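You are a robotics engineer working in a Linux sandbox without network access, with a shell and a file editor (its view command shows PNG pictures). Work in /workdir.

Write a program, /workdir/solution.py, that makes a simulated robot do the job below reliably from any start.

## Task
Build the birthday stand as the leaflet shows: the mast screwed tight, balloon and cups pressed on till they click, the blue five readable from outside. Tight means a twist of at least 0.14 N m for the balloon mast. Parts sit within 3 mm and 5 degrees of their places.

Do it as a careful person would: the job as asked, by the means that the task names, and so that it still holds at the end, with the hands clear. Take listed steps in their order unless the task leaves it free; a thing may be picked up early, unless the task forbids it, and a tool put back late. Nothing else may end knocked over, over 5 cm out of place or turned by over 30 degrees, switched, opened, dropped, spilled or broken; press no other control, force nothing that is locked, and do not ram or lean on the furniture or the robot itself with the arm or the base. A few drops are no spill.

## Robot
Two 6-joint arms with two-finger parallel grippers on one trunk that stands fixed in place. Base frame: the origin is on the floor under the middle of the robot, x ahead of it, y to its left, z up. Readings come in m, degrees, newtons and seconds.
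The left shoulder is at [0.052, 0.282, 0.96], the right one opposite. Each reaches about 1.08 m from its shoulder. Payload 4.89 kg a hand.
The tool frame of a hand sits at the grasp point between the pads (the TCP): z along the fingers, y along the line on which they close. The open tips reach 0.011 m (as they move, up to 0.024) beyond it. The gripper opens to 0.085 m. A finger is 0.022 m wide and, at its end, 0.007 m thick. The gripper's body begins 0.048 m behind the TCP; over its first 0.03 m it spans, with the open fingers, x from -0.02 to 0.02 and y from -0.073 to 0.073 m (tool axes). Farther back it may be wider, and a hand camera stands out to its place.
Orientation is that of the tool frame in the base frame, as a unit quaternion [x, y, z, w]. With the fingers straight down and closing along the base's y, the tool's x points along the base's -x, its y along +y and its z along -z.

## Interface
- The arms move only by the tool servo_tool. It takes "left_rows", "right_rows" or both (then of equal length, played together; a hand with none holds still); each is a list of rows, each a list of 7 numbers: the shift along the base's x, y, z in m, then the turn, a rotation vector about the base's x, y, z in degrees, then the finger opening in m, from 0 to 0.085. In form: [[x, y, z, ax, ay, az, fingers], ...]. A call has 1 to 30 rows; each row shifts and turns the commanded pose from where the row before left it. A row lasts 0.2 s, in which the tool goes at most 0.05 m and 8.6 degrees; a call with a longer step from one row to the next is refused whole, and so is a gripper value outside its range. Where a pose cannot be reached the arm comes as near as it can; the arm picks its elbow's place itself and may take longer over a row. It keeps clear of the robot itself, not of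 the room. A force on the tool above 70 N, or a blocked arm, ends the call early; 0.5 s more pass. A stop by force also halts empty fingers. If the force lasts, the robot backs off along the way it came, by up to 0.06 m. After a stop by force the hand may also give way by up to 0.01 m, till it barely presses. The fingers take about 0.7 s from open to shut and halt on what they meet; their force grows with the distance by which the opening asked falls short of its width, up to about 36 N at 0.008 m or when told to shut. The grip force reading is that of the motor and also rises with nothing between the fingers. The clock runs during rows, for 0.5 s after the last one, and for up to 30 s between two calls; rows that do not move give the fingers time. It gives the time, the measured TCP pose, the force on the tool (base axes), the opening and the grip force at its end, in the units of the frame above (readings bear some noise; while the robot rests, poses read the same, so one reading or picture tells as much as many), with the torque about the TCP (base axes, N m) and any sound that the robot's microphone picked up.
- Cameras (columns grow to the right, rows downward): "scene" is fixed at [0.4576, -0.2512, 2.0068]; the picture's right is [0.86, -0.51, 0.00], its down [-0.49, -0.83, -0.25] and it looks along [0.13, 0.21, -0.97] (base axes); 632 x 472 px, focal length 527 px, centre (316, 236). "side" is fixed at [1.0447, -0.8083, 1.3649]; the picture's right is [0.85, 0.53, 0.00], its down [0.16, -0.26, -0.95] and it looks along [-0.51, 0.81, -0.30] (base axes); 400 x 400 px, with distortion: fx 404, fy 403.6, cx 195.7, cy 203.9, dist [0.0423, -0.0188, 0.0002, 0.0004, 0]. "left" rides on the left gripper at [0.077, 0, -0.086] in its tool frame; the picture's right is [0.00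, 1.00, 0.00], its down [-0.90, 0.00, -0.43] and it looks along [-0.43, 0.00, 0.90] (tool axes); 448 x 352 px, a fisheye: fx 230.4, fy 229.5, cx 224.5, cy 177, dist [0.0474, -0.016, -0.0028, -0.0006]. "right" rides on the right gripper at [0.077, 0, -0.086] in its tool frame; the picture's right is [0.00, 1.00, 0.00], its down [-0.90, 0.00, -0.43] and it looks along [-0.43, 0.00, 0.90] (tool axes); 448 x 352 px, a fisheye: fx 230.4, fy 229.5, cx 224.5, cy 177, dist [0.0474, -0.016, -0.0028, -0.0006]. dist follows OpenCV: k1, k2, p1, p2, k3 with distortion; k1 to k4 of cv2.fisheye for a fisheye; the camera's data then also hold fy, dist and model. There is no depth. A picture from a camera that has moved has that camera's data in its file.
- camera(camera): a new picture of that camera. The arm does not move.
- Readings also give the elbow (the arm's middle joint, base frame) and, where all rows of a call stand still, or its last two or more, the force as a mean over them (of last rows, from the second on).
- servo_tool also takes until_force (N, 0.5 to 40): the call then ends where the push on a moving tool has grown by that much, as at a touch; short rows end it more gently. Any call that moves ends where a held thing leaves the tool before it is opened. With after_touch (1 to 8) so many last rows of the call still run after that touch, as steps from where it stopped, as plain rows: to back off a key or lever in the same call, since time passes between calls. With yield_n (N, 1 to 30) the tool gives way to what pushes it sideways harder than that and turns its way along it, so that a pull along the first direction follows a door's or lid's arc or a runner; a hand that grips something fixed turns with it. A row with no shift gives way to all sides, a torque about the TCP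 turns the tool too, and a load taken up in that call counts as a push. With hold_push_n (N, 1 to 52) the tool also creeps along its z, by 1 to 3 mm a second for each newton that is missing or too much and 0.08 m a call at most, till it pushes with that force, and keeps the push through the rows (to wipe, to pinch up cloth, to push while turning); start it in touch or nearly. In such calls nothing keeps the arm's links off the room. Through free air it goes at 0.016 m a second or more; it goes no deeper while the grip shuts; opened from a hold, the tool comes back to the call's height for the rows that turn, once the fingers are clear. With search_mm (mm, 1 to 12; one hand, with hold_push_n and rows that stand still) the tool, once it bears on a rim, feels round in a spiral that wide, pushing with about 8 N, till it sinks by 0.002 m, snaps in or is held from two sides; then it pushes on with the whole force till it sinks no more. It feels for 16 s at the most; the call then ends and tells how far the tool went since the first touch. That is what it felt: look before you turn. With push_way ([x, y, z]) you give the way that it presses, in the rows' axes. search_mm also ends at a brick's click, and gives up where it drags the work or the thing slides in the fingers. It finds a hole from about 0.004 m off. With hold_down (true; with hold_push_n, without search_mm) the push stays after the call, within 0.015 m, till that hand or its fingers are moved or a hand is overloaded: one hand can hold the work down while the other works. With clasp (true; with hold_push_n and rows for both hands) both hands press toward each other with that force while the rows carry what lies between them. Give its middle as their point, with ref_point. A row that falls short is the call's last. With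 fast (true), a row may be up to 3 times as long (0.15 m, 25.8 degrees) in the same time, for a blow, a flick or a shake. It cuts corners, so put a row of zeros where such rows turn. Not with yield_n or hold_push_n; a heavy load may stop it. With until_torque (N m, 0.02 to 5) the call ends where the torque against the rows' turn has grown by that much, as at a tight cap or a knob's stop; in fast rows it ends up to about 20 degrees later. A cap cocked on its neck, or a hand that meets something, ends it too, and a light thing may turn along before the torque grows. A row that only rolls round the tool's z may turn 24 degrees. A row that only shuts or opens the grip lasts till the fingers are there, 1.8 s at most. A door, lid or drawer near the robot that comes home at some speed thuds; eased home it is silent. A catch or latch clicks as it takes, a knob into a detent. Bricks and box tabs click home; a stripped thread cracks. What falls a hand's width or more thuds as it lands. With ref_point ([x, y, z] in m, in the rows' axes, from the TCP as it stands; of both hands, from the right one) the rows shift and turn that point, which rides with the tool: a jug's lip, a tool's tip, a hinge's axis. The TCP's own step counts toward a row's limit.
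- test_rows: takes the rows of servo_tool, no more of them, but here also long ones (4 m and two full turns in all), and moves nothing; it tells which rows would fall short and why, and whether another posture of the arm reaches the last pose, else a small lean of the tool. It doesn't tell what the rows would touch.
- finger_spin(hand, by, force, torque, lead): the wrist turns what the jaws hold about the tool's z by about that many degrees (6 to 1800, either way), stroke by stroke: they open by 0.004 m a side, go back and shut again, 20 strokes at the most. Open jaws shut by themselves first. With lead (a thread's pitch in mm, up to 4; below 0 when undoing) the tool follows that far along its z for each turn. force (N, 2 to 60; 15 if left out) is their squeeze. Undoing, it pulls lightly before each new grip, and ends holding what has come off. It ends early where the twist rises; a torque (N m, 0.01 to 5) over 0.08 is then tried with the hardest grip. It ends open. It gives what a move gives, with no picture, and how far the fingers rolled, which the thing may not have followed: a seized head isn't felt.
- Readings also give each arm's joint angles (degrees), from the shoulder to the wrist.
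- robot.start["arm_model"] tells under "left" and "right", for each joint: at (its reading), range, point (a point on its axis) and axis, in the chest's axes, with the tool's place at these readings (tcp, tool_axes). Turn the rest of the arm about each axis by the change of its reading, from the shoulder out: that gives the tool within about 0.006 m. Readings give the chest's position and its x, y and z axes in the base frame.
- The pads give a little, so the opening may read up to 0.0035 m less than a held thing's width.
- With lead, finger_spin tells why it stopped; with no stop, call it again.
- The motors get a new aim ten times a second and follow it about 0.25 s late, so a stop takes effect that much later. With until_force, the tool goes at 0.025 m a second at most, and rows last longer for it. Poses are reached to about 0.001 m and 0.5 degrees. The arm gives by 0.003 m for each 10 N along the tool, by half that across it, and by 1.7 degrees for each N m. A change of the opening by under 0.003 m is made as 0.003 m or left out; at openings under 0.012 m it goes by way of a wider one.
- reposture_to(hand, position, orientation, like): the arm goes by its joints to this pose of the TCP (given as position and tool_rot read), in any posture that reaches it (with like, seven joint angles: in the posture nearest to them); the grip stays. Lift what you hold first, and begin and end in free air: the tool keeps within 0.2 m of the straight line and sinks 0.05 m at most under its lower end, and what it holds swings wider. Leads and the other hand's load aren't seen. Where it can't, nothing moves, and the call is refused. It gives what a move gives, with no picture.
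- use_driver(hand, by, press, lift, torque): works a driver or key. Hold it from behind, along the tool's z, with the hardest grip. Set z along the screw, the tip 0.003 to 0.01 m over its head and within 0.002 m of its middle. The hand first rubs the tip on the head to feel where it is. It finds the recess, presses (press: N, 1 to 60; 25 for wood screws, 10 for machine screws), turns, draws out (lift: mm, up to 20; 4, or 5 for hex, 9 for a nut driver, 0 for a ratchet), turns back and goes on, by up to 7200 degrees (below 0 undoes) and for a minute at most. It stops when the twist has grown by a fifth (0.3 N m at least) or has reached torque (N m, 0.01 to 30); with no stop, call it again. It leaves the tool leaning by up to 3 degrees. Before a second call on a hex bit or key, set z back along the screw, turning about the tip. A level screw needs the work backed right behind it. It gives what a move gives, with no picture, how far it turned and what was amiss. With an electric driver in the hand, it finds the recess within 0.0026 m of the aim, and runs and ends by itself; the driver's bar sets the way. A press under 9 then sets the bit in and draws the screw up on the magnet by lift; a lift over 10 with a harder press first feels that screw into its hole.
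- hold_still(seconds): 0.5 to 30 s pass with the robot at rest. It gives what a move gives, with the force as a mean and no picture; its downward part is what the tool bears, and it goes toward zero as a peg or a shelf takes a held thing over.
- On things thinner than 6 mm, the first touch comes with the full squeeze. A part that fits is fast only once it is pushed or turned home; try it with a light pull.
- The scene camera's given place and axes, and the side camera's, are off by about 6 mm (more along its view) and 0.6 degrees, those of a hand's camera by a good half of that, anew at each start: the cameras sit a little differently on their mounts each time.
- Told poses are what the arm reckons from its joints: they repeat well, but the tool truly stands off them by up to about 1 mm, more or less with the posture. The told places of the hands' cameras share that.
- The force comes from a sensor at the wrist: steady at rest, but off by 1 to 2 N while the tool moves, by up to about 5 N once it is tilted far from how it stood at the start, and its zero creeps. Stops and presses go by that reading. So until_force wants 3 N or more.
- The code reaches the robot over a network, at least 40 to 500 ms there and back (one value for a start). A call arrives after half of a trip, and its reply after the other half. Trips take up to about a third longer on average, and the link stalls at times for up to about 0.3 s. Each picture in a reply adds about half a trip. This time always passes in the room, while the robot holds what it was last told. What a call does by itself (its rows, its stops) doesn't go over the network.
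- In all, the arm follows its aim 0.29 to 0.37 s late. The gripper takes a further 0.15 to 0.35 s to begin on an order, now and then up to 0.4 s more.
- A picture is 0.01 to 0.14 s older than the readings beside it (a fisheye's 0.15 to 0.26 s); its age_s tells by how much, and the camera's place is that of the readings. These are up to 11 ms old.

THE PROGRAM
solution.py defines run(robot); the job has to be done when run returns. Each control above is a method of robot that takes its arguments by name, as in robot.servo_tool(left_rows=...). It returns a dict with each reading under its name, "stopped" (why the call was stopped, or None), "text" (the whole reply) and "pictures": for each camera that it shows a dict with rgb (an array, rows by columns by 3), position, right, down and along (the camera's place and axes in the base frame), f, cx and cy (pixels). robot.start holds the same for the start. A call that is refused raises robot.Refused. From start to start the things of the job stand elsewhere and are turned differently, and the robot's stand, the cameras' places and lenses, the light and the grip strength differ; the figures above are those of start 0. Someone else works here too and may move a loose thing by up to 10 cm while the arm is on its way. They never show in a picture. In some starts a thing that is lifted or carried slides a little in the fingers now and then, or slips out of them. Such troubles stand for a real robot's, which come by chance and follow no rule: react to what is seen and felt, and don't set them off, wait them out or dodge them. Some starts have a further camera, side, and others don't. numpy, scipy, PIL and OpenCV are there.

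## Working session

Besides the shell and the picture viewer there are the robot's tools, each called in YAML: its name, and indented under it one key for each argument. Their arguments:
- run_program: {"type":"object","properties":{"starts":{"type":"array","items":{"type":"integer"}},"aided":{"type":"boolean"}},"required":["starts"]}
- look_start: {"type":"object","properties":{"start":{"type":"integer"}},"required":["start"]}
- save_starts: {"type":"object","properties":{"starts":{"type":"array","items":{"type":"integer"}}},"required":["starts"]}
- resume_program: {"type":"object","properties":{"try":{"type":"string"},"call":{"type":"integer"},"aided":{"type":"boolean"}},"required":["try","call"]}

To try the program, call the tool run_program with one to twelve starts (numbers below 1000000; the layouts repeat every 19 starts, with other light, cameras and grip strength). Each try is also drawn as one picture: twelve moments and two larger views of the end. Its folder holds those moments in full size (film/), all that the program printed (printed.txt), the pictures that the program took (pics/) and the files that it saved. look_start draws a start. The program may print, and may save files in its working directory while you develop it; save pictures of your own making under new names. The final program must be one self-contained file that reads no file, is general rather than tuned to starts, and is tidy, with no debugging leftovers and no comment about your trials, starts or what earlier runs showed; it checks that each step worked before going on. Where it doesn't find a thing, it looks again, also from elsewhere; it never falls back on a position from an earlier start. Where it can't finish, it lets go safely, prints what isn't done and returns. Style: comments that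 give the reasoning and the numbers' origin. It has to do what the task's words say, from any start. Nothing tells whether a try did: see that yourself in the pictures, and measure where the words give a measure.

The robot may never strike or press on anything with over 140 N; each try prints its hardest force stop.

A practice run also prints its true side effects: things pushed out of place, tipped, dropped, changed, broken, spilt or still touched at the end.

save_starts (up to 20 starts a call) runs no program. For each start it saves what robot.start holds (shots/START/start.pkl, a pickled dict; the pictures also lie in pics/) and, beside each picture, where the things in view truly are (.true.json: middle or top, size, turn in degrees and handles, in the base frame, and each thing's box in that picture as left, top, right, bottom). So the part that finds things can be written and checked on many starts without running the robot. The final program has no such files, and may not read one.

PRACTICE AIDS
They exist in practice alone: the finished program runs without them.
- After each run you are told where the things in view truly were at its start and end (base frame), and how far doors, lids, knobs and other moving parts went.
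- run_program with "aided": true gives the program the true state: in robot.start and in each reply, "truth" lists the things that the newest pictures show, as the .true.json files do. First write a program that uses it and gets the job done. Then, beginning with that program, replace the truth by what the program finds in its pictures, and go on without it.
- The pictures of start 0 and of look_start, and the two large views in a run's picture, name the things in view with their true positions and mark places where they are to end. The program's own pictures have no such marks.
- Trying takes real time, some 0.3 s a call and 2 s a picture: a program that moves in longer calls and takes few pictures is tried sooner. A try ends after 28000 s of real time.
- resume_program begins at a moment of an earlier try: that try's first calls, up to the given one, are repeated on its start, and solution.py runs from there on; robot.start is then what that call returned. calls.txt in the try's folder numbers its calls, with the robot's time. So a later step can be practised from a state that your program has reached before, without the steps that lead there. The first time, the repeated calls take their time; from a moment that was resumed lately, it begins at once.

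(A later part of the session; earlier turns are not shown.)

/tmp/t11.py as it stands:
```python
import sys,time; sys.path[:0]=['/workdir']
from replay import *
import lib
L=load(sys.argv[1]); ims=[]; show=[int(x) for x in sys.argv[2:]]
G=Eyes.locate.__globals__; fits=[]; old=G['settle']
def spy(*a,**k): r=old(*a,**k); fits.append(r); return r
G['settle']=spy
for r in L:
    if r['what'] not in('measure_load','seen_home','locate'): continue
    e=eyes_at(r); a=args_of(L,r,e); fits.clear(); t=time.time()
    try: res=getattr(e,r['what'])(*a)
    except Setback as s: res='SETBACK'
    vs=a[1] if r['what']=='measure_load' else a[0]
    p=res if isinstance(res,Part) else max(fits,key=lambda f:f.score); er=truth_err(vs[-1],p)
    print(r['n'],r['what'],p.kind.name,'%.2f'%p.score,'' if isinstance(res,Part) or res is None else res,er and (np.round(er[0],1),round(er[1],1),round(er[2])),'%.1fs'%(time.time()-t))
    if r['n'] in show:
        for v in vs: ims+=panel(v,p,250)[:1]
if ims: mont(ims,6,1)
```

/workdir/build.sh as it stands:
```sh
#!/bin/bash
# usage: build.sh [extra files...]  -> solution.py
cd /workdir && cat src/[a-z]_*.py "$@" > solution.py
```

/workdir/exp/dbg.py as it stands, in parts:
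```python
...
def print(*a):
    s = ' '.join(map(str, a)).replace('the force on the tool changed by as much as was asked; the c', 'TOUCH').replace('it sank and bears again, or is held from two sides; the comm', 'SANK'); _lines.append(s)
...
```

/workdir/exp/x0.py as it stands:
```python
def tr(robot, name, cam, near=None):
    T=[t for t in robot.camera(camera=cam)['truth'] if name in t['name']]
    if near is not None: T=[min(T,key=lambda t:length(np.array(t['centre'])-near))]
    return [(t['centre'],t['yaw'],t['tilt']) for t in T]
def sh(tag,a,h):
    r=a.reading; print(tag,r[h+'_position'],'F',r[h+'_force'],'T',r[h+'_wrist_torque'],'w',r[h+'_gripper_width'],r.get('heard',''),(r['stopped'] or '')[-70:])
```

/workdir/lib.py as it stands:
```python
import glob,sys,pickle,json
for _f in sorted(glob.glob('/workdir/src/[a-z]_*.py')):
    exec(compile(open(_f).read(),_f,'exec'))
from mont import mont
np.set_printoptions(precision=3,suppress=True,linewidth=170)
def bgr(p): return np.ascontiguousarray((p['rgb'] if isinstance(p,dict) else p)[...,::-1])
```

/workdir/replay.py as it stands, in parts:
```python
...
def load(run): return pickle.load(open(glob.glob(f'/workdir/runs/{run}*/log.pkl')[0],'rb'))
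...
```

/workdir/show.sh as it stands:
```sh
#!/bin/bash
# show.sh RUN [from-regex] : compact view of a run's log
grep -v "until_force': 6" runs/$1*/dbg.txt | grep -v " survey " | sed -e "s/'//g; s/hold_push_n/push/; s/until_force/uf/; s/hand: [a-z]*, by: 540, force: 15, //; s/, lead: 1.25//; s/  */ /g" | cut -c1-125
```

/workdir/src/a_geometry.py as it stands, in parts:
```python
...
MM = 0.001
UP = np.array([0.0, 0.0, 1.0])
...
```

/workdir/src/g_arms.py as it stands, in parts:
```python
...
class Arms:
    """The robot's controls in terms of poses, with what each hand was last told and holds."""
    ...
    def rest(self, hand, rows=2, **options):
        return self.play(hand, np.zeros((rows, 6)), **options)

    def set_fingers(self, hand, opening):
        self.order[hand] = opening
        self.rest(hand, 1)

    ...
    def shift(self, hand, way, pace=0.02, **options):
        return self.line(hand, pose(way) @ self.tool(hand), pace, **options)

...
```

run_program:
  starts: [20,22,23,24,25,26]
  aided: true

```text
start 20: the program ran to its end; ended at 1598 s after 764 calls; force stops 0; side effects: none; picture: runs/021_start20/film.png
truly, at the start (base frame, m): birthday stand middle [0.607, -0.046, 0.989], turned 141.0 degrees; birthday candle middle [0.382, 0.047, 1.021], turned -46.0 degrees; birthday candle middle [0.422, 0.086, 1.021], turned -46.0 degrees; birthday candle middle [0.462, 0.125, 1.021], turned -46.0 degrees; birthday candle middle [0.502, 0.164, 1.021], turned -46.0 degrees; birthday candle middle [0.542, 0.204, 1.021], turned -46.0 degrees; wooden five middle [0.838, -0.229, 1.004], turned 159.0 degrees; wooden heart middle [0.721, -0.222, 1.003], turned -39.0 degrees; wooden star middle [0.752, -0.183, 1.004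], turned -39.0 degrees; candle cup middle [0.689, 0.132, 0.985], turned -132.0 degrees; candle cup middle [0.45, 0.223, 0.985], turned 51.0 degrees; candle cup middle [0.579, 0.278, 0.985], turned 160.0 degrees; candle cup middle [0.755, 0.076, 0.985], turned 0.0 degrees; candle cup middle [0.669, 0.196, 0.985], turned 9.0 degrees; balloon mast middle [0.842, 0.001, 0.982], turned -14.0 degrees; wooden balloon middle [0.94, -0.053, 0.989], turned 90.0 degrees
truly, at the end (base frame, m): birthday stand middle [0.606, -0.045, 0.989], turned 141.0 degrees; birthday candle middle [0.657, -0.123, 1.044], turned 46.0 degrees; birthday candle middle [0.695, -0.021, 1.044], turned 18.0 degrees; birthday candle middle [0.548, -0.117, 1.044], turned -5.0 degrees; birthday candle middle [0.52, -0.012, 1.044], turned -95.0 degrees; birthday candle middle [0.611, 0.047, 1.044], turned -7.0 degrees; wooden five middle [0.664, 0.026, 1.015], turned 141.0 degrees; wooden heart middle [0.602, -0.137, 1.009], turned -4.0 degrees; wooden star middle [0.518, -0.069, 1.01], turned -75.0 degrees; candle cup middle [0.695, -0.021, 0.997], turned -162.0 degrees; candle cup middle [0.52, -0.012, 0.997], turned 151.0 degrees; candle cup middle [0.611, 0.047, 0.998], turned -174.0 degrees; candle cup middle [0.549, -0.117, 0.998], turned 26.0 degrees; candle cup middle [0.657, -0.122, 0.997], turned -102.0 degrees; balloon mast middle [0.606, -0.045, 1.052], turned 30.0 degrees; wooden balloon middle [0.606, -0.045, 1.123], turned 67.0 degrees
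3 retries; The birthday stand is built. ; real 866

start 22: the program ran to its end; ended at 1333 s after 724 calls; force stops 0; side effects: none; picture: runs/021_start22/film.png
truly, at the start (base frame, m): birthday stand middle [0.611, -0.033, 0.989], turned -44.0 degrees; birthday candle middle [0.391, 0.056, 1.021], turned -45.0 degrees; birthday candle middle [0.431, 0.095, 1.021], turned -45.0 degrees; birthday candle middle [0.47, 0.135, 1.021], turned -45.0 degrees; birthday candle middle [0.51, 0.175, 1.021], turned -45.0 degrees; birthday candle middle [0.549, 0.214, 1.021], turned -45.0 degrees; wooden five middle [0.766, -0.107, 1.004], turned 98.0 degrees; wooden heart middle [0.719, -0.216, 1.003], turned -46.0 degrees; wooden star middle [0.755, -0.181, 1.004], turned -46.0 degrees; candle cup middle [0.736, 0.071, 0.985], turned 179.0 degrees; candle cup middle [0.614, 0.276, 0.985], turned 2.0 degrees; candle cup middle [0.332, 0.062, 0.985], turned 98.0 degrees; candle cup middle [0.833, -0.035, 0.985], turned -10.0 degrees; candle cup middle [0.396, 0.157, 0.985], turned -35.0 degrees; balloon mast middle [0.819, -0.234, 0.982], turned -90.0 degrees; wooden balloon middle [0.92, -0.113, 0.989], turned -171.0 degrees
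truly, at the end (base frame, m): birthday stand middle [0.611, -0.033, 0.989], turned -44.0 degrees; birthday candle middle [0.694, -0.073, 1.044], turned 65.0 degrees; birthday candle middle [0.676, 0.033, 1.044], turned -162.0 degrees; birthday candle middle [0.569, 0.049, 1.044], turned 15.0 degrees; birthday candle middle [0.521, -0.049, 1.044], turned -27.0 degrees; birthday candle middle [0.598, -0.124, 1.044], turned 165.0 degrees; wooden five middle [0.547, -0.098, 1.015], turned -44.0 degrees; wooden heart middle [0.625, 0.059, 1.009], turned 172.0 degrees; wooden star middle [0.702, -0.017, 1.01], turned -80.0 degrees; candle cup middle [0.569, 0.049, 0.998], turned -107.0 degrees; candle cup middle [0.598, -0.124, 0.997], turned -52.0 degrees; candle cup middle [0.676, 0.033, 0.997], turned 98.0 degrees; candle cup middle [0.521, -0.048, 0.998], turned -16.0 degrees; candle cup middle [0.694, -0.073, 0.997], turned -126.0 degrees; balloon mast middle [0.611, -0.033, 1.052], turned 92.0 degrees; wooden balloon middle [0.611, -0.033, 1.123], turned -132.0 degrees
1 retries; The birthday stand is built. ; real 775

start 23: the program ran to its end; ended at 1535 s after 754 calls; force stops 0; side effects: bd block tipped; picture: runs/021_start23/film.png
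truly, at the start (base frame, m): birthday stand middle [0.646, -0.034, 0.989], turned -44.0 degrees; birthday candle middle [0.391, 0.056, 1.021], turned -45.0 degrees; birthday candle middle [0.431, 0.095, 1.021], turned -45.0 degrees; birthday candle middle [0.47, 0.135, 1.021], turned -45.0 degrees; birthday candle middle [0.51, 0.175, 1.021], turned -45.0 degrees; birthday candle middle [0.549, 0.214, 1.021], turned -45.0 degrees; wooden five middle [0.555, -0.172, 1.004], turned -67.0 degrees; wooden heart middle [0.743, -0.187, 1.003], turned -42.0 degrees; wooden star middle [0.776, -0.15, 1.004], turned -42.0 degrees; candle cup middle [0.33, 0.096, 0.985], turned -124.0 degrees; candle cup middle [0.404, -0.041, 0.985], turned 48.0 degrees; candle cup middle [0.483, 0.23, 0.985], turned 31.0 degrees; candle cup middle [0.477, -0.088, 0.985], turned -19.0 degrees; candle cup middle [0.569, 0.314, 0.985], turned -101.0 degrees; balloon mast middle [0.781, -0.315, 0.982], turned 4.0 degrees; wooden balloon middle [0.913, -0.15, 0.989], turned -145.0 degrees
truly, at the end (base frame, m): birthday stand middle [0.644, -0.033, 0.989], turned -45.0 degrees; birthday candle middle [0.391, 0.056, 1.021], turned -45.0 degrees; birthday candle middle [0.431, 0.095, 1.021], turned -45.0 degrees; birthday candle middle [0.47, 0.135, 1.021], turned -45.0 degrees; birthday candle middle [0.51, 0.175, 1.021], turned -45.0 degrees; birthday candle middle [0.549, 0.214, 1.021], turned -45.0 degrees; wooden five middle [0.555, -0.172, 1.004], turned -67.0 degrees; wooden heart middle [0.675, -0.021, 1.024], turned 108.0 degrees; wooden star middle [0.727, -0.002, 1.022], turned 107.0 degrees; candle cup middle [0.602, 0.049, 0.998], turned -52.0 degrees; candle cup middle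 [0.709, 0.032, 0.998], turned 136.0 degrees; candle cup middle [0.553, -0.048, 0.998], turned 37.0 degrees; candle cup middle [0.726, -0.075, 0.997], turned -91.0 degrees; candle cup middle [0.63, -0.124, 0.998], turned -3.0 degrees; balloon mast middle [0.644, -0.033, 1.052], turned 71.0 degrees; wooden balloon middle [0.644, -0.033, 1.123], turned 44.0 degrees
12 retries; Not done: star, heart, five, candle, candle, candle, candle, candle. ; real 868

start 24: the program ran to its end; ended at 1585 s after 701 calls; force stops 0; side effects: none; picture: runs/021_start24/film.png
truly, at the start (base frame, m): birthday stand middle [0.692, 0.051, 0.989], turned -45.0 degrees; birthday candle middle [0.462, 0.127, 1.021], turned -45.0 degrees; birthday candle middle [0.501, 0.166, 1.021], turned -45.0 degrees; birthday candle middle [0.541, 0.206, 1.021], turned -45.0 degrees; birthday candle middle [0.581, 0.245, 1.021], turned -45.0 degrees; birthday candle middle [0.62, 0.285, 1.021], turned -45.0 degrees; wooden five middle [0.85, 0.107, 1.004], turned 57.0 degrees; wooden heart middle [0.76, -0.139, 1.003], turned -54.0 degrees; wooden star middle [0.801, -0.109, 1.004], turned -54.0 degrees; candle cup middle [0.525, -0.002, 0.985], turned 96.0 degrees; candle cup middle [0.576, -0.047, 0.985], turned 53.0 degrees; candle cup middle [0.696, 0.299, 0.985], turned 143.0 degrees; candle cup middle [0.404, 0.159, 0.985], turned -87.0 degrees; candle cup middle [0.523, 0.291, 0.985], turned 118.0 degrees; balloon mast middle [1.005, -0.029, 0.982], turned -50.0 degrees; wooden balloon middle [0.906, -0.088, 0.989], turned 151.0 degrees
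truly, at the end (base frame, m): birthday stand middle [0.678, 0.05, 0.989], turned -54.0 degrees; birthday candle middle [0.651, 0.137, 1.044], turned -114.0 degrees; birthday candle middle [0.753, 0.103, 1.044], turned 142.0 degrees; birthday candle middle [0.649, -0.038, 1.044], turned 158.0 degrees; birthday candle middle [0.753, -0.005, 1.044], turned 19.0 degrees; birthday candle middle [0.586, 0.05, 1.044], turned 178.0 degrees; wooden five middle [0.604, -0.004, 1.015], turned -54.0 degrees; wooden heart middle [0.708, 0.137, 1.009], turned 162.0 degrees; wooden star middle [0.77, 0.049, 1.01], turned 90.0 degrees; candle cup middle [0.65, -0.038, 0.997], turned 33.0 degrees; candle cup middle [0.753, 0.103, 0.997], turned 18.0 degrees; candle cup middle [0.65, 0.137, 0.998], turned -153.0 degrees; candle cup middle [0.753, -0.005, 0.998], turned 65.0 degrees; candle cup middle [0.586, 0.05, 0.998], turned -137.0 degrees; balloon mast middle [0.678, 0.05, 1.052], turned -76.0 degrees; wooden balloon middle [0.678, 0.05, 1.123], turned -158.0 degrees
0 retries; The birthday stand is built. ; real 853

start 25: the program ran to its end; ended at 341 s after 143 calls; force stops 0; side effects: none; picture: runs/021_start25/film.png
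truly, at the start (base frame, m): birthday stand middle [0.635, -0.03, 0.989], turned -45.0 degrees; birthday candle middle [0.408, 0.042, 1.021], turned -42.0 degrees; birthday candle middle [0.445, 0.084, 1.021], turned -42.0 degrees; birthday candle middle [0.482, 0.126, 1.021], turned -42.0 degrees; birthday candle middle [0.52, 0.168, 1.021], turned -42.0 degrees; birthday candle middle [0.557, 0.209, 1.021], turned -42.0 degrees; wooden five middle [0.574, -0.18, 1.004], turned -2.0 degrees; wooden heart middle [0.723, -0.237, 1.003], turned -50.0 degrees; wooden star middle [0.761, -0.205, 1.004], turned -50.0 degrees; candle cup middle [0.691, 0.15, 0.985], turned -145.0 degrees; candle cup middle [0.567, 0.3, 0.985], turned 91.0 degrees; candle cup middle [0.609, 0.21, 0.989], turned -31.0 degrees; candle cup middle [0.39, -0.02, 0.985], turned -87.0 degrees; candle cup middle [0.752, 0.079, 0.985], turned -88.0 degrees; balloon mast middle [0.908, -0.014, 0.982], turned 68.0 degrees; wooden balloon middle [0.876, -0.128, 0.989], turned 22.0 degrees
truly, at the end (base frame, m): birthday stand middle [0.635, -0.03, 0.989], turned -45.0 degrees; birthday candle middle [0.408, 0.042, 1.021], turned -42.0 degrees; birthday candle middle [0.445, 0.084, 1.021], turned -42.0 degrees; birthday candle middle [0.482, 0.126, 1.021], turned -42.0 degrees; birthday candle middle [0.52, 0.168, 1.021], turned -42.0 degrees; birthday candle middle [0.557, 0.209, 1.021], turned -42.0 degrees; wooden five middle [0.574, -0.18, 1.004], turned -2.0 degrees; wooden heart middle [0.723, -0.237, 1.003], turned -50.0 degrees; wooden star middle [0.761, -0.205, 1.004], turned -50.0 degrees; candle cup middle [0.691, 0.15, 0.985], turned -145.0 degrees; candle cup middle [0.567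, 0.3, 0.985], turned 91.0 degrees; candle cup middle [0.609, 0.21, 0.989], turned -31.0 degrees; candle cup middle [0.39, -0.02, 0.985], turned -87.0 degrees; candle cup middle [0.752, 0.079, 0.985], turned -88.0 degrees; balloon mast middle [0.918, 0.006, 0.982], turned 61.0 degrees; wooden balloon middle [0.876, -0.128, 0.989], turned 22.0 degrees
12 retries; Not done: mast, balloon, cup, cup, cup, cup, cup, star, heart, five, candle, candle, candle, candle, candle. ; real 225

start 26: the program ran to its end; ended at 1003 s after 481 calls; force stops 0; side effects: none; picture: runs/021_start26/film.png
truly, at the start (base frame, m): birthday stand middle [0.704, -0.041, 0.989], turned -43.0 degrees; birthday candle middle [0.462, 0.056, 1.021], turned -45.0 degrees; birthday candle middle [0.501, 0.095, 1.021], turned -45.0 degrees; birthday candle middle [0.541, 0.135, 1.021], turned -45.0 degrees; birthday candle middle [0.581, 0.175, 1.021], turned -45.0 degrees; birthday candle middle [0.62, 0.214, 1.021], turned -45.0 degrees; wooden five middle [0.838, -0.273, 1.004], turned -157.0 degrees; wooden heart middle [0.877, -0.124, 1.003], turned -49.0 degrees; wooden star middle [0.915, -0.091, 1.004], turned -49.0 degrees; candle cup middle [0.501, 0.016, 0.99], turned -45.0 degrees; candle cup middle [0.511, 0.187, 0.985], turned 122.0 degrees; candle cup middle [0.765, 0.176, 0.985], turned 156.0 degrees; candle cup middle [0.422, 0.113, 0.985], turned -13.0 degrees; candle cup middle [0.443, -0.007, 0.985], turned 20.0 degrees; balloon mast middle [0.86, 0.053, 0.982], turned 70.0 degrees; wooden balloon middle [0.929, -0.276, 0.989], turned -111.0 degrees
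truly, at the end (base frame, m): birthday stand middle [0.704, -0.041, 0.989], turned -43.0 degrees; birthday candle middle [0.462, 0.056, 1.021], turned -45.0 degrees; birthday candle middle [0.501, 0.095, 1.021], turned -45.0 degrees; birthday candle middle [0.541, 0.135, 1.021], turned -45.0 degrees; birthday candle middle [0.581, 0.175, 1.021], turned -45.0 degrees; birthday candle middle [0.62, 0.214, 1.021], turned -45.0 degrees; wooden five middle [0.838, -0.273, 1.004], turned -157.0 degrees; wooden heart middle [0.877, -0.124, 1.003], turned -49.0 degrees; wooden star middle [0.794, -0.023, 1.01], turned -79.0 degrees; candle cup middle [0.788, -0.08, 0.998], turned -68.0 degrees; candle cup middle [0.614, -0.059, 0.998], turned -136.0 degrees; candle cup middle [0.659, 0.039, 0.998], turned -162.0 degrees; candle cup middle [0.694, -0.133, 0.998], turned 162.0 degrees; candle cup middle [0.767, 0.026, 0.998], turned 50.0 degrees; balloon mast middle [0.704, -0.041, 1.052], turned 169.0 degrees; wooden balloon middle [0.704, -0.041, 1.123], turned 76.0 degrees
12 retries; Not done: star, heart, five, candle, candle, candle, candle, candle. ; real 581
```

```bash
cd /workdir
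for s in 20 22; do echo == $s; ./show.sh 021_start$s | grep -B4 -A1 -E "Trying|PRESSED"; done; echo == 25; ./show.sh 021_start25 | head -60
```

```text
== 20
MOUNTED cup felt True
 #201 confirm cup 0.77 err [-1.4 0.5 1.1] tilt 0.0/0 yaw 0/0.0
 #206 locate 0.63 err [-1.1 0.6 1.2] tilt 0.1/0 yaw 1/0.0
 #221 in left moved [-3. 0.2 4.8] 0.4 err [-1. -0.4 2.1] tilt 0.5/0 yaw -174/-174.0
Trying again: no clear way to place the cup.
 #223 t555 l {uf: 4} p[ 0.5331 -0.1181 1.0359] F[0.2, 1.1, 0.8] w0.0184 TOUCH 
Trying again: the cup has to be taken anew.
 #235 confirm cup 0.65 err [-1.2 1.4 1.1] tilt 0.0/0 yaw 0/-174.0
 #239 locate 0.49 err [-1.2 0.7 1.4] tilt 0.2/0 yaw -0/-174.0
 #244 t607 l {} p[ 0.5363 -0.117 1.0697] F[0.8, 0.9, -0.8] w0.0 the held thing left the tool; the commanded pose is now the 
Trying again: lifting the cup was stopped: stopped in row 4 (left hand): the held thing left the tool; the commanded pose is 
 #253 confirm cup 0.73 err [0.3 0.2 1.1] tilt 0.0/0 yaw 0/179.0
--
 #502 t1105 r {uf: 4} p[ 0.5873 -0.1361 1.0421] F[-1.9, -1.3, 1.3] w0.012 TOUCH 
 #510 seen_home True err [-0.2 0.4 0.3] tilt 0.0/0 yaw -3/-4.0 stand [0.5 0.2] 0.1
 #514 t1131 r {uf: 4} p[ 0.6014 -0.1357 1.0607] F[-0.7, 1.0, 2.2] w0.0 TOUCH 
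 #515 t1133 r {push: 8} p[ 0.6015 -0.1358 1.0606] F[-0.9, 0.9, 7.4] w0.0 
 #517 PRESSED heart off 1.5
MOUNTED heart felt False
== 22
 #87 seen_home True err [-0. 1.2 1.1] tilt 0.0/0 yaw -44/92.0 stand [-0. 1.2] -0.1
MOUNTED mast felt True
 #96 confirm balloon 0.78 err [-3. -0.5 2.7] tilt 79.0/79 yaw 97/-171.0
 #101 locate 0.69 err [-0.5 0.1 -0.6] tilt 82.8/79 yaw 78/-171.0
Trying again: no clear way to take the balloon.
 #109 confirm balloon 0.80 err [-3.4 -0.4 2.7] tilt 79.0/79 yaw 98/-171.0
--
 #178 t414 r {push: 30} p[ 0.6897 -0.0739 1.03 ] F[-3.8, -0.7, 21.6] w0.0187 
 #189 seen_home False err [ 1.6 0.7 -5.6] tilt 0.0/8 yaw 64/-126.0 stand [-0.3 -0.3] 0.2
 #195 t440 r {uf: 4} p[ 0.6946 -0.0729 1.0443] F[-0.4, 0.7, 2.3] w0.0 TOUCH 
 #196 t442 r {push: 42} p[ 0.6957 -0.0729 1.0368] F[0.3, 1.2, 28.9] w0.0 snap 
 #200 PRESSED cup off 1.6
MOUNTED cup felt False
--
 #285 t592 l {push: 30} p[0.5691 0.0496 1.0277] F[0.3, 4.0, 23.0] w0.0183 
 #295 seen_home True err [-0.9 0.5 -3.6] tilt 0.0/5 yaw -152/-107.0 stand [-0.1 2.1] -0.2
 #301 t620 l {uf: 4} p[0.5673 0.0506 1.0427] F[-0.1, -0.9, 0.4] w0.0 TOUCH 
 #302 t621 l {push: 42} p[0.5663 0.0488 1.0363] F[-7.8, -2.8, 35.0] w0.0 snap 
 #305 PRESSED cup off 1.6
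MOUNTED cup felt False
== 25
calibrated 0.9696184754659518 stand [-0.1 0.5] 0.1 {scene: array([-12.4, 2.6, -0.2]), left: array([2.6, 0.2, 1.4]), right: ar
 #40 confirm mast 0.41 err [3.7 3.4 0.1] tilt 97.0/97 yaw -44/68.0
 #45 locate 0.70 err [ 0.2 0.5 -0. ] tilt 97.1/97 yaw -38/68.0
 #50 t98 r {} p[ 0.9125 -0.0318 1.0343] F[0.7, 0.0, -0.9] w0.0 the held thing left the tool; the commanded pose is now the 
Trying again: lifting the mast was stopped: stopped in row 4 (right hand): the held thing left the tool; the commanded pose i
 #59 confirm mast 0.39 err [135.6 88.1 0.1] tilt 97.0/97 yaw 160/61.0
Trying again: no clear way to take the mast.
 #67 confirm mast 0.70 err [ 0.9 -0.6 0.1] tilt 97.0/97 yaw -24/61.0
Trying again: no clear way to take the mast.
 #75 confirm mast 0.77 err [ 2.1 -0.2 0.1] tilt 97.0/97 yaw -24/61.0
Trying again: no clear way to take the mast.
 #83 confirm mast 0.59 err [ 9.4 -3.6 0.1] tilt 97.0/97 yaw -24/61.0
Trying again: no clear way to take the mast.
 #91 confirm mast 0.71 err [ 1.6 -0. 0.1] tilt 97.0/97 yaw -24/61.0
Trying again: no clear way to take the mast.
 #100 confirm mast 0.72 err [1. 0.2 0.1] tilt 97.0/97 yaw -24/61.0
Trying again: no clear way to take the mast.
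 #109 confirm mast 0.69 err [ 1.2 -0.5 0.1] tilt 97.0/97 yaw -24/61.0
Trying again: no clear way to take the mast.
 #117 confirm mast 0.73 err [ 1.7 -0.9 0.1] tilt 97.0/97 yaw -24/61.0
Trying again: no clear way to take the mast.
 #125 confirm mast 0.69 err [ 7.5 -2.9 0.1] tilt 97.0/97 yaw -24/61.0
Trying again: no clear way to take the mast.
 #133 confirm mast 0.80 err [ 2. -1.1 0.1] tilt 97.0/97 yaw -24/61.0
Trying again: no clear way to take the mast.
 #141 confirm mast 0.73 err [1.8 0.3 0.1] tilt 97.0/97 yaw -25/61.0
Trying again: no clear way to take the mast.
Giving up: too many attempts have failed.
Not done: mast, balloon, cup, cup, cup, cup, cup, star, heart, five, candle, candle, candle, candle, candle.
```

```bash
cd /workdir && echo == 23; ./show.sh 021_start23 | sed -n '/confirm star/,$p' | head -90; echo == 26; ./show.sh 021_start26 | sed -n '/confirm star/,$p' | head -50
```

```text
== 23
 #366 confirm star 0.54 err [-0.7 -2.7 -0. ] tilt 0.0/0 yaw 148/-42.0
 #370 locate 0.44 err [-0.2 -2.3 -0.3] tilt 0.3/0 yaw 147/-42.0
 #384 in right moved [-3.5 -0.5 2.6] 1.0 err [-1. 4.9 -0.7] tilt 0.7/53 yaw 99/-79.0
 #384 aimed tilt 11 stand [-0.1 -1. ] 0.0
 #387 t826 r {uf: 4} p[ 0.7346 -0.0199 1.0452] F[0.8, -0.7, 0.3] w0.012 TOUCH 
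 #388 t827 r {push: 8} p[ 0.735 -0.0209 1.0439] F[3.0, 0.1, 5.4] w0.012 
 #389 t844 r {push: 8, search_mm: 3.5} p[ 0.7347 -0.0221 1.0416] F[-3.1, -0.1, 8.3] w0.012 
 #390 t845 r {uf: 4} p[ 0.7348 -0.0219 1.0415] F[-2.7, -0.3, 8.0] w0.012 
 #391 t847 r {uf: 4} p[ 0.736 -0.0215 1.0407] F[-0.4, -0.8, -0.2] w0.012 TOUCH 
 #400 seen_home False err [ -0.1 1.6 -27. ] tilt 0.0/84 yaw 99/-76.0 stand [-0. -0.5] -0.2
 #405 t875 r {uf: 4} p[ 0.7329 -0.0192 1.0677] F[1.6, -1.6, 1.3] w0.0 TOUCH 
 #406 t876 r {push: 8} p[ 0.7328 -0.0186 1.0672] F[2.3, -0.2, 8.7] w0.0 
 #408 PRESSED star off 3.4
Trying again: the star is not home.
 #418 confirm star 0.42 err [-4.6 6.9 -2. ] tilt 0.0/102 yaw 115/103.0
Trying again: the two views of the star disagree.
 #432 confirm star 0.42 err [-5.1 6.8 -2. ] tilt 0.0/101 yaw 113/104.0
Trying again: the two views of the star disagree.
 #446 confirm star 0.43 err [-5.7 6.6 -2. ] tilt 0.0/102 yaw 115/103.0
Trying again: the two views of the star disagree.
 #460 confirm star 0.47 err [-4.2 6.3 -2. ] tilt 0.0/103 yaw 116/104.0
Trying again: the two views of the star disagree.
 #474 confirm star 0.43 err [ 7. 10.4 2. ] tilt 0.0/113 yaw 67/105.0
 #478 confirm star 0.43 err [-8.5 10.8 2. ] tilt 0.0/113 yaw 120/105.0
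Trying again: no clear way to take the star.
 #487 confirm star 0.43 err [ 7. 10.2 2. ] tilt 0.0/113 yaw 67/105.0
 #490 confirm star 0.38 err [-6.5 7.8 2. ] tilt 0.0/113 yaw 117/105.0
Trying again: no clear way to take the star.
 #499 confirm star 0.39 err [ 6. 11.5 2. ] tilt 0.0/113 yaw 73/105.0
 #502 confirm star 0.39 err [ 4.4 13.9 2. ] tilt 0.0/113 yaw 83/105.0
 #508 locate 0.41 err [ -1.2 13.6 -10.7] tilt 6.5/113 yaw 97/105.0
 #514 t1101 l {uf: 4} p[0.7237 0.0176 1.0359] F[-0.2, 0.4, 1.0] w0.012 TOUCH 
Trying again: the star has to be taken anew.
Trying again: no star is to be seen.
Trying again: no star is to be seen.
Trying again: no star is to be seen.
Trying again: no star is to be seen.
Giving up: too many attempts have failed.
Not done: star, heart, five, candle, candle, candle, candle, candle.
== 26
 #371 confirm star 0.66 err [-0.1 -2.2 0.1] tilt 0.0/0 yaw 135/-49.0
 #376 locate 0.61 err [ 0.5 -1.8 0.1] tilt 0.3/0 yaw 131/-49.0
 #390 in left moved [-0.2 -0. -2.4] 0.2 err [ 1. -0.9 2.6] tilt 0.2/0 yaw -79/-79.0
 #390 aimed tilt 40 stand [ 0.7 -1.6] 0.4
 #393 t853 l {uf: 4} p[ 0.7911 -0.011 1.038 ] F[0.1, 0.7, 1.1] w0.0122 TOUCH 
 #394 t855 l {push: 8} p[ 0.7911 -0.0107 1.0378] F[-0.8, -0.1, 7.5] w0.0122 
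 #396 t857 l {uf: 4} p[ 0.791 -0.0106 1.0379] F[0.3, -0.3, 1.4] w0.0122 TOUCH 
 #405 seen_home True err [ 0.8 -1.6 0.1] tilt 0.0/0 yaw 101/-79.0 stand [ 0.6 -1.8] 0.4
Trying again: no clear way to press on the star.
 #412 seen_home True err [ 0.8 -1.7 0.1] tilt 0.0/0 yaw 101/-79.0 stand [ 0.6 -1.8] 0.4
Trying again: no clear way to press on the star.
 #418 seen_home True err [ 0.8 -1.7 0.1] tilt 0.0/0 yaw 101/-79.0 stand [ 0.6 -1.8] 0.4
Trying again: no clear way to press on the star.
 #425 seen_home True err [ 0.8 -1.6 0.1] tilt 0.0/0 yaw 101/-79.0 stand [ 0.6 -1.8] 0.4
Trying again: no clear way to press on the star.
 #432 seen_home True err [ 0.7 -1.7 0.1] tilt 0.0/0 yaw 101/-79.0 stand [ 0.5 -1.8] 0.4
Trying again: no clear way to press on the star.
 #439 seen_home True err [ 0.8 -1.7 0.1] tilt 0.0/0 yaw 101/-79.0 stand [ 0.6 -1.8] 0.4
Trying again: no clear way to press on the star.
 #445 seen_home True err [ 0.9 -1.3 0.1] tilt 0.0/0 yaw 101/-79.0 stand [ 0.7 -1.5] 0.4
Trying again: no clear way to press on the star.
 #452 seen_home True err [ 0.8 -1.6 0.1] tilt 0.0/0 yaw 101/-79.0 stand [ 0.6 -1.7] 0.3
Trying again: no clear way to press on the star.
 #459 seen_home True err [ 0.9 -1.4 0.1] tilt 0.0/0 yaw 101/-79.0 stand [ 0.7 -1.5] 0.4
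Trying again: no clear way to press on the star.
 #467 seen_home True err [ 0.8 -1.4 0.1] tilt 0.0/0 yaw 101/-79.0 stand [ 0.6 -1.5] 0.3
Trying again: no clear way to press on the star.
 #473 seen_home True err [ 0.9 -1.5 0.1] tilt 0.0/0 yaw 101/-79.0 stand [ 0.7 -1.6] 0.4
Trying again: no clear way to press on the star.
 #479 seen_home True err [ 0.9 -1.4 0.1] tilt 0.0/0 yaw 101/-79.0 stand [ 0.7 -1.6] 0.4
Trying again: no clear way to press on the star.
Giving up: too many attempts have failed.
Not done: star, heart, five, candle, candle, candle, candle, candle.
```

View /workdir/runs/021_start23/film.png

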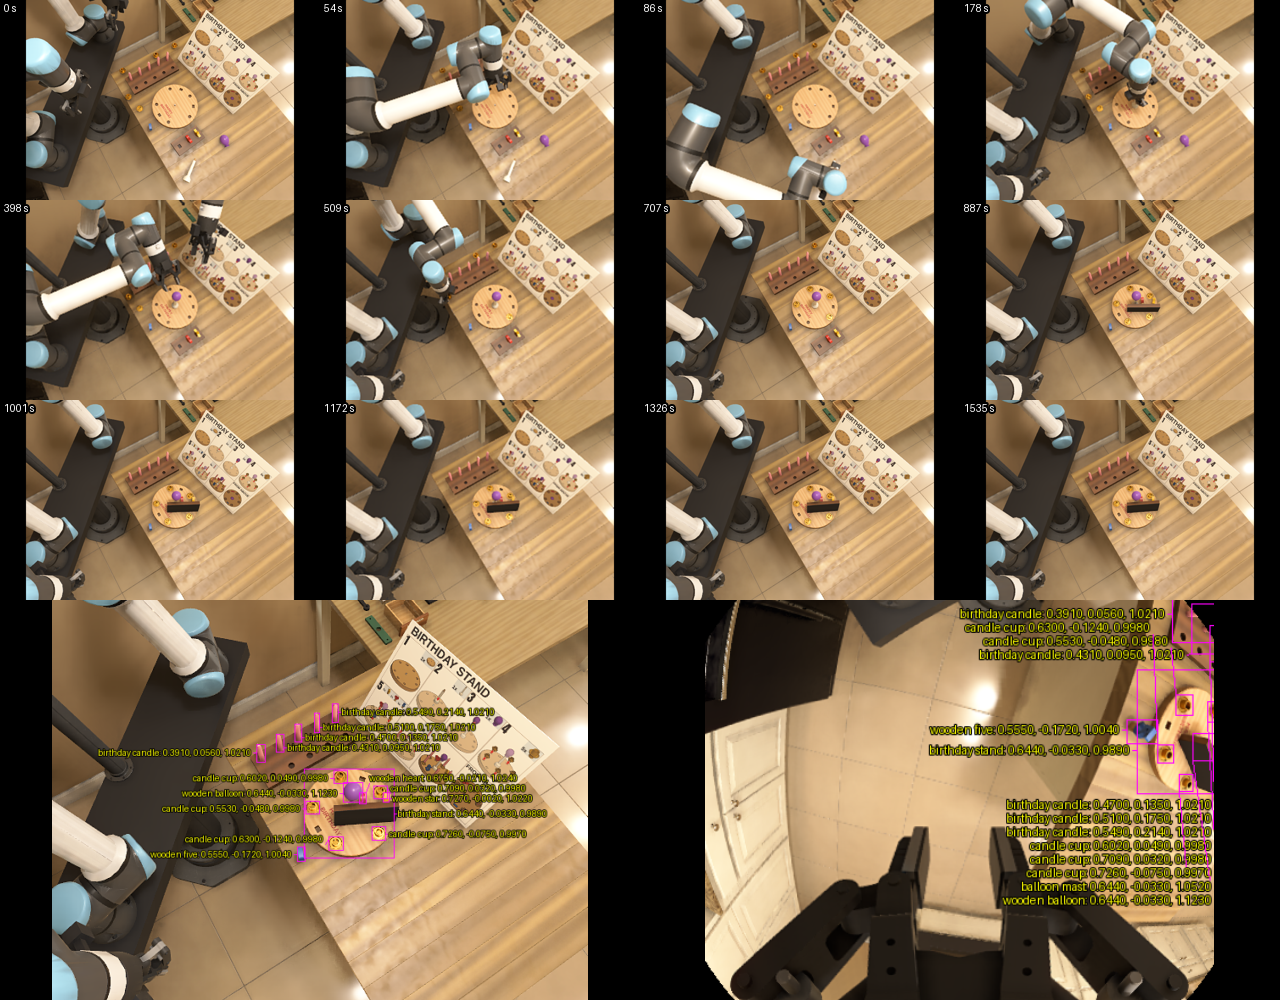

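```bash
cd /workdir && python3 /tmp/t11.py 021_start23 370 384 400 2>&1 | tail -14 | cut -c1-150
```

```text
281 locate cup 0.79  (array([ 0.8, -0.8,  0.2]), 0.0, -30) 0.0s
295 measure_load cup 0.82  (array([ 0.5, -0.4,  1.5]), 1.4, 106) 0.0s
311 seen_home cup 0.77 True (array([-0.3, -0.5, -0.7]), 0.1, -119) 0.0s
325 locate cup 0.72  (array([0.8, 0. , 0.2]), 0.2, 103) 0.0s
340 measure_load cup 0.58  (array([-0.4, -1.1,  2.2]), -0.7, 42) 0.0s
356 seen_home cup 0.57 True (array([ 1.1, -0.3, -0.6]), 0.5, -6) 0.0s
370 locate star 0.59  (array([ 0.6, -1.3,  0.1]), 0.4, 179) 0.1s
384 measure_load star 0.30  (array([-0.8,  4. , -4.4]), -50.3, 177) 0.0s
400 seen_home star 0.22 False (array([ -0.1,   2.5, -26.1]), -82.3, 173) 0.0s
423 locate star 0.16 SETBACK (array([-4.7,  4.8, -0.7]), -105.9, 11) 0.1s
437 locate star 0.28 SETBACK (array([ 1.4,  1.6, -7.7]), -94.8, 2) 0.1s
451 locate star 0.15 SETBACK (array([-4.9,  3.9,  0.1]), -108.0, 11) 0.1s
465 locate star 0.28 SETBACK (array([ 0.1, -0.5, -5. ]), -102.3, 8) 0.1s
508 locate star 0.41  (array([ -1.2,  13.7, -10.7]), -106.7, -8) 0.1s
```

View /workdir/v/a.png

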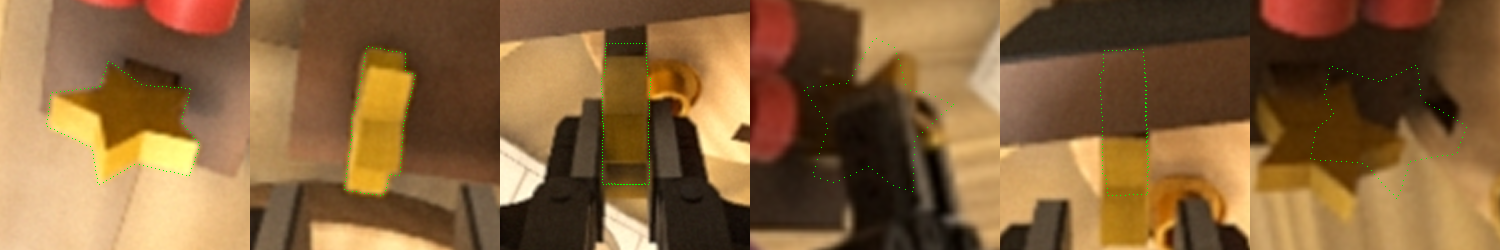

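```bash
cd /workdir && cat > /tmp/t18.py <<'E'
import sys; sys.path[:0]=['/workdir']
from replay import *
for run in sys.argv[1:]:
    L=load(run); print(run)
    for r in L:
        if r['what'] in('locate','measure_load'):
            st=r['state']; rd=st['reading']
            if r['what']=='locate': h=L[r['args'][0][1][1]]['args'][0]; k=r['args'][1][1][0]
            else: h=r['args'][0]; k=st['load'][h][0]
            if k in('star','heart'): print(r['n'],r['what'],k,h,rd[h+'_force'],rd[h+'_wrist_torque'])
E
python3 /tmp/t18.py 021_start23 021_start22 021_start24; grep -n "force" runs/021_start23/calls.txt | head -3; sed -n 368,380p runs/021_start23/calls.txt | cut -c1-220
```

```text
021_start23
370 locate star right [1.5, -0.7, 1.0] [0.1, 0.19, -0.01]
384 measure_load star right [2.4, -2.9, 1.5] [-0.09, 0.2, 0.26]
423 locate star right [-1.9, -1.2, 5.6] [-0.02, -0.3, -0.2]
437 locate star right [-2.3, -1.4, 6.3] [-0.03, -0.29, -0.21]
451 locate star right [-2.2, -1.3, 8.3] [0.01, -0.41, -0.24]
465 locate star right [-1.7, -0.4, 4.1] [-0.01, -0.28, -0.21]
508 locate star left [-0.3, -0.5, 0.8] [0.1, -0.05, -0.02]
021_start22
416 locate star right [-0.1, 0.9, 0.8] [-0.08, 0.03, 0.0]
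430 measure_load star right [-0.3, 0.8, 0.9] [-0.05, 0.01, 0.01]
455 locate heart right [-1.2, -0.1, 1.9] [-0.12, -0.19, -0.09]
469 measure_load heart right [0.0, -0.7, 0.9] [0.1, 0.12, 0.08]
021_start24
389 locate star right [0.0, 1.0, 0.9] [-0.08, 0.05, -0.03]
404 measure_load star right [-0.4, -0.5, -0.8] [0.15, -0.04, -0.06]
431 locate heart right [-0.1, -1.3, -1.0] [0.24, 0.01, -0.08]
445 measure_load heart right [-0.4, 1.8, 0.5] [-0.2, 0.06, -0.12]
368 799.8 s servo_tool
369 801.0 s servo_tool
370 801.1 s camera
371 802.4 s servo_tool
372 803.3 s servo_tool
373 805.9 s servo_tool
374 807.3 s servo_tool
375 808.8 s servo_tool
376 809.8 s servo_tool
377 811.8 s servo_tool
378 812.7 s servo_tool
379 814.9 s servo_tool
380 818.2 s servo_tool
```

```bash
cd /workdir && cat exp/x0.py; ls exp; python3 - <<'E'
from replay import *
L=load('021_start23')
for r in L:
    if 360<=r['n']<=386: print(r['n'],r['what'],r['state']['reading']['right_position'],r['state']['reading']['right_force'],r['state']['reading']['right_gripper_width'])
E
grep -n "#37[0-9]" runs/021_start23/dbg.txt | cut -c1-170
```

```text
def tr(robot, name, cam, near=None):
    T=[t for t in robot.camera(camera=cam)['truth'] if name in t['name']]
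    if near is not None: T=[min(T,key=lambda t:length(np.array(t['centre'])-near))]
    return [(t['centre'],t['yaw'],t['tilt']) for t in T]
def sh(tag,a,h):
    r=a.reading; print(tag,r[h+'_position'],'F',r[h+'_force'],'T',r[h+'_wrist_torque'],'w',r[h+'_gripper_width'],r.get('heard',''),(r['stopped'] or '')[-70:])
base0.py
cal0.py
cal1.py
cal2.py
cam.py
dbg.py
e1.py
e2.py
e3.py
e4.py
e5.py
e6.py
e7.py
e8.py
e9.py
fix.py
kin.py
p0.py
x0.py
360 look [0.4119, -0.4684, 1.324] [0.6, -1.1, 0.8] 0.0852
364 look [0.7564, -0.1481, 1.076] [-0.3, -0.6, 0.1] 0.0852
366 confirm [0.7562, -0.1471, 1.076] [-0.1, -0.6, 0.1] 0.0852
368 look [0.7874, -0.1603, 1.0833] [1.4, -0.5, 0.9] 0.0317
370 locate [0.7874, -0.1605, 1.0828] [1.5, -0.7, 1.0] 0.0317
375 aim [0.7795, -0.1542, 1.058] [2.0, -0.8, -1.2] 0.012
380 look [0.7348, -0.0084, 1.0839] [3.5, -3.1, 2.1] 0.0125
382 look [0.7347, -0.008, 1.0838] [2.5, -2.7, 1.6] 0.0125
384 measure_load [0.7345, -0.0079, 1.0837] [2.4, -2.9, 1.5] 0.0125
85: #370 locate 0.44 err [-0.2 -2.3 -0.3] tilt 0.3/0 yaw 147/-42.0
86:   #373 t806 r {'until_force': 6} p[ 0.7794 -0.1536  1.0286] F[1.4, -1.4, 1.0] w0.0317   
```

```bash
cd /workdir && cat > exp/x1.py <<'E'
def run(robot):
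    a=Arms(robot); h='right'
    def st(tag):
        a.rest(h,3); sh(tag,a,h)
    a.order[h]=0.0317
    st('open'); st('open'); a.set_fingers(h,0.0); st('shut')
    for i in range(3): a.shift(h,0.01*UP,8*MM); st('up')
    print(tr(robot,'heart','scene'))
    a.shift(h,-0.03*UP,3*MM,until_force=4); st('down')
    a.set_fingers(h,0.024); st('open'); print(tr(robot,'star',h)); a.set_fingers(h,0.0); st('shut')
    for i in range(3): a.shift(h,0.01*UP,8*MM); st('up')
    print(tr(robot,'heart','scene'))
E
./build.sh exp/x0.py exp/x1.py
```

```text
(no output)
```

resume_program:
  try: "021_start23"
  call: 373
  aided: true

```text
start 23: the program ran to its end; ended at 837 s after 25 calls; force stops 0; side effects: bd star is still touched; picture: runs/022_start23/film.png
truly, at the start (base frame, m): birthday stand middle [0.646, -0.034, 0.989], turned -44.0 degrees; birthday candle middle [0.391, 0.056, 1.021], turned -45.0 degrees; birthday candle middle [0.431, 0.095, 1.021], turned -45.0 degrees; birthday candle middle [0.47, 0.135, 1.021], turned -45.0 degrees; birthday candle middle [0.51, 0.175, 1.021], turned -45.0 degrees; birthday candle middle [0.549, 0.214, 1.021], turned -45.0 degrees; wooden five middle [0.555, -0.172, 1.004], turned -67.0 degrees; wooden heart middle [0.743, -0.187, 1.003], turned -42.0 degrees; wooden star middle [0.776, -0.15, 1.004], turned -42.0 degrees; candle cup middle [0.33, 0.096, 0.985], turned -124.0 degrees; candle cup middle [0.404, -0.041, 0.985], turned 48.0 degrees; candle cup middle [0.483, 0.23, 0.985], turned 31.0 degrees; candle cup middle [0.477, -0.088, 0.985], turned -19.0 degrees; candle cup middle [0.569, 0.314, 0.985], turned -101.0 degrees; balloon mast middle [0.781, -0.315, 0.982], turned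 4.0 degrees; wooden balloon middle [0.913, -0.15, 0.989], turned -145.0 degrees
truly, at the end (base frame, m): birthday stand middle [0.646, -0.036, 0.989], turned -44.0 degrees; birthday candle middle [0.391, 0.056, 1.021], turned -45.0 degrees; birthday candle middle [0.431, 0.095, 1.021], turned -45.0 degrees; birthday candle middle [0.47, 0.135, 1.021], turned -45.0 degrees; birthday candle middle [0.51, 0.175, 1.021], turned -45.0 degrees; birthday candle middle [0.549, 0.214, 1.021], turned -45.0 degrees; wooden five middle [0.555, -0.172, 1.004], turned -67.0 degrees; wooden heart middle [0.749, -0.192, 1.003], turned -33.0 degrees; wooden star middle [0.776, -0.15, 1.034], turned -33.0 degrees; candle cup middle [0.603, 0.046, 0.998], turned -52.0 degrees; candle cup middle [0.71, 0.03, 0.998], turned 136.0 degrees; candle cup middle [0.555, -0.051, 0.998], turned 38.0 degrees; candle cup middle [0.728, -0.076, 0.997], turned -90.0 degrees; candle cup middle [0.632, -0.127, 0.998], turned -2.0 degrees; balloon mast middle [0.646, -0.036, 1.052], turned 72.0 degrees; wooden balloon middle [0.646, -0.036, 1.123], turned 45.0 degrees
open [0.7796, -0.1538, 1.0286] F [1.1, -1.3, 0.6] T [0.21, 0.14, -0.04] w 0.0317  
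open [0.7796, -0.1538, 1.0286] F [1.2, -1.0, 0.8] T [0.15, 0.14, -0.03] w 0.0317  
shut [0.7796, -0.1538, 1.0286] F [1.4, -1.2, 0.8] T [0.19, 0.17, -0.06] w 0.012  
up [0.7796, -0.1539, 1.0382] F [0.9, -0.7, -0.5] T [0.14, 0.14, -0.07] w 0.012  
up [0.7794, -0.1536, 1.048] F [1.3, -0.7, -1.0] T [0.15, 0.2, -0.06] w 0.012  
up [0.7802, -0.154, 1.0581] F [0.7, -1.6, -1.5] T [0.31, 0.07, -0.06] w 0.012  
[([0.747, -0.196, 1.021], -33.0, 14)]
down [0.7796, -0.154, 1.0412] F [1.0, -1.0, 1.4] T [0.15, 0.11, -0.02] w 0.012  
open [0.7796, -0.154, 1.0412] F [1.2, -0.8, 1.4] T [0.12, 0.14, -0.02] w 0.024  
[([0.777, -0.148, 1.004], -33.0, 0)]
shut [0.7797, -0.1539, 1.0412] F [1.5, -0.2, 1.3] T [0.15, 0.11, -0.02] w 0.012  
up [0.7799, -0.1539, 1.0512] F [1.2, -0.6, 1.0] T [0.1, 0.15, -0.03] w 0.012  
up [0.7795, -0.154, 1.0611] F [1.1, -1.8, 0.3] T [0.27, 0.14, -0.05] w 0.012  
up [0.7798, -0.154, 1.0716] F [1.4, -1.7, 0.6] T [0.25, 0.19, -0.06] w 0.012  
[([0.749, -0.192, 1.003], -33.0, 0)]
```

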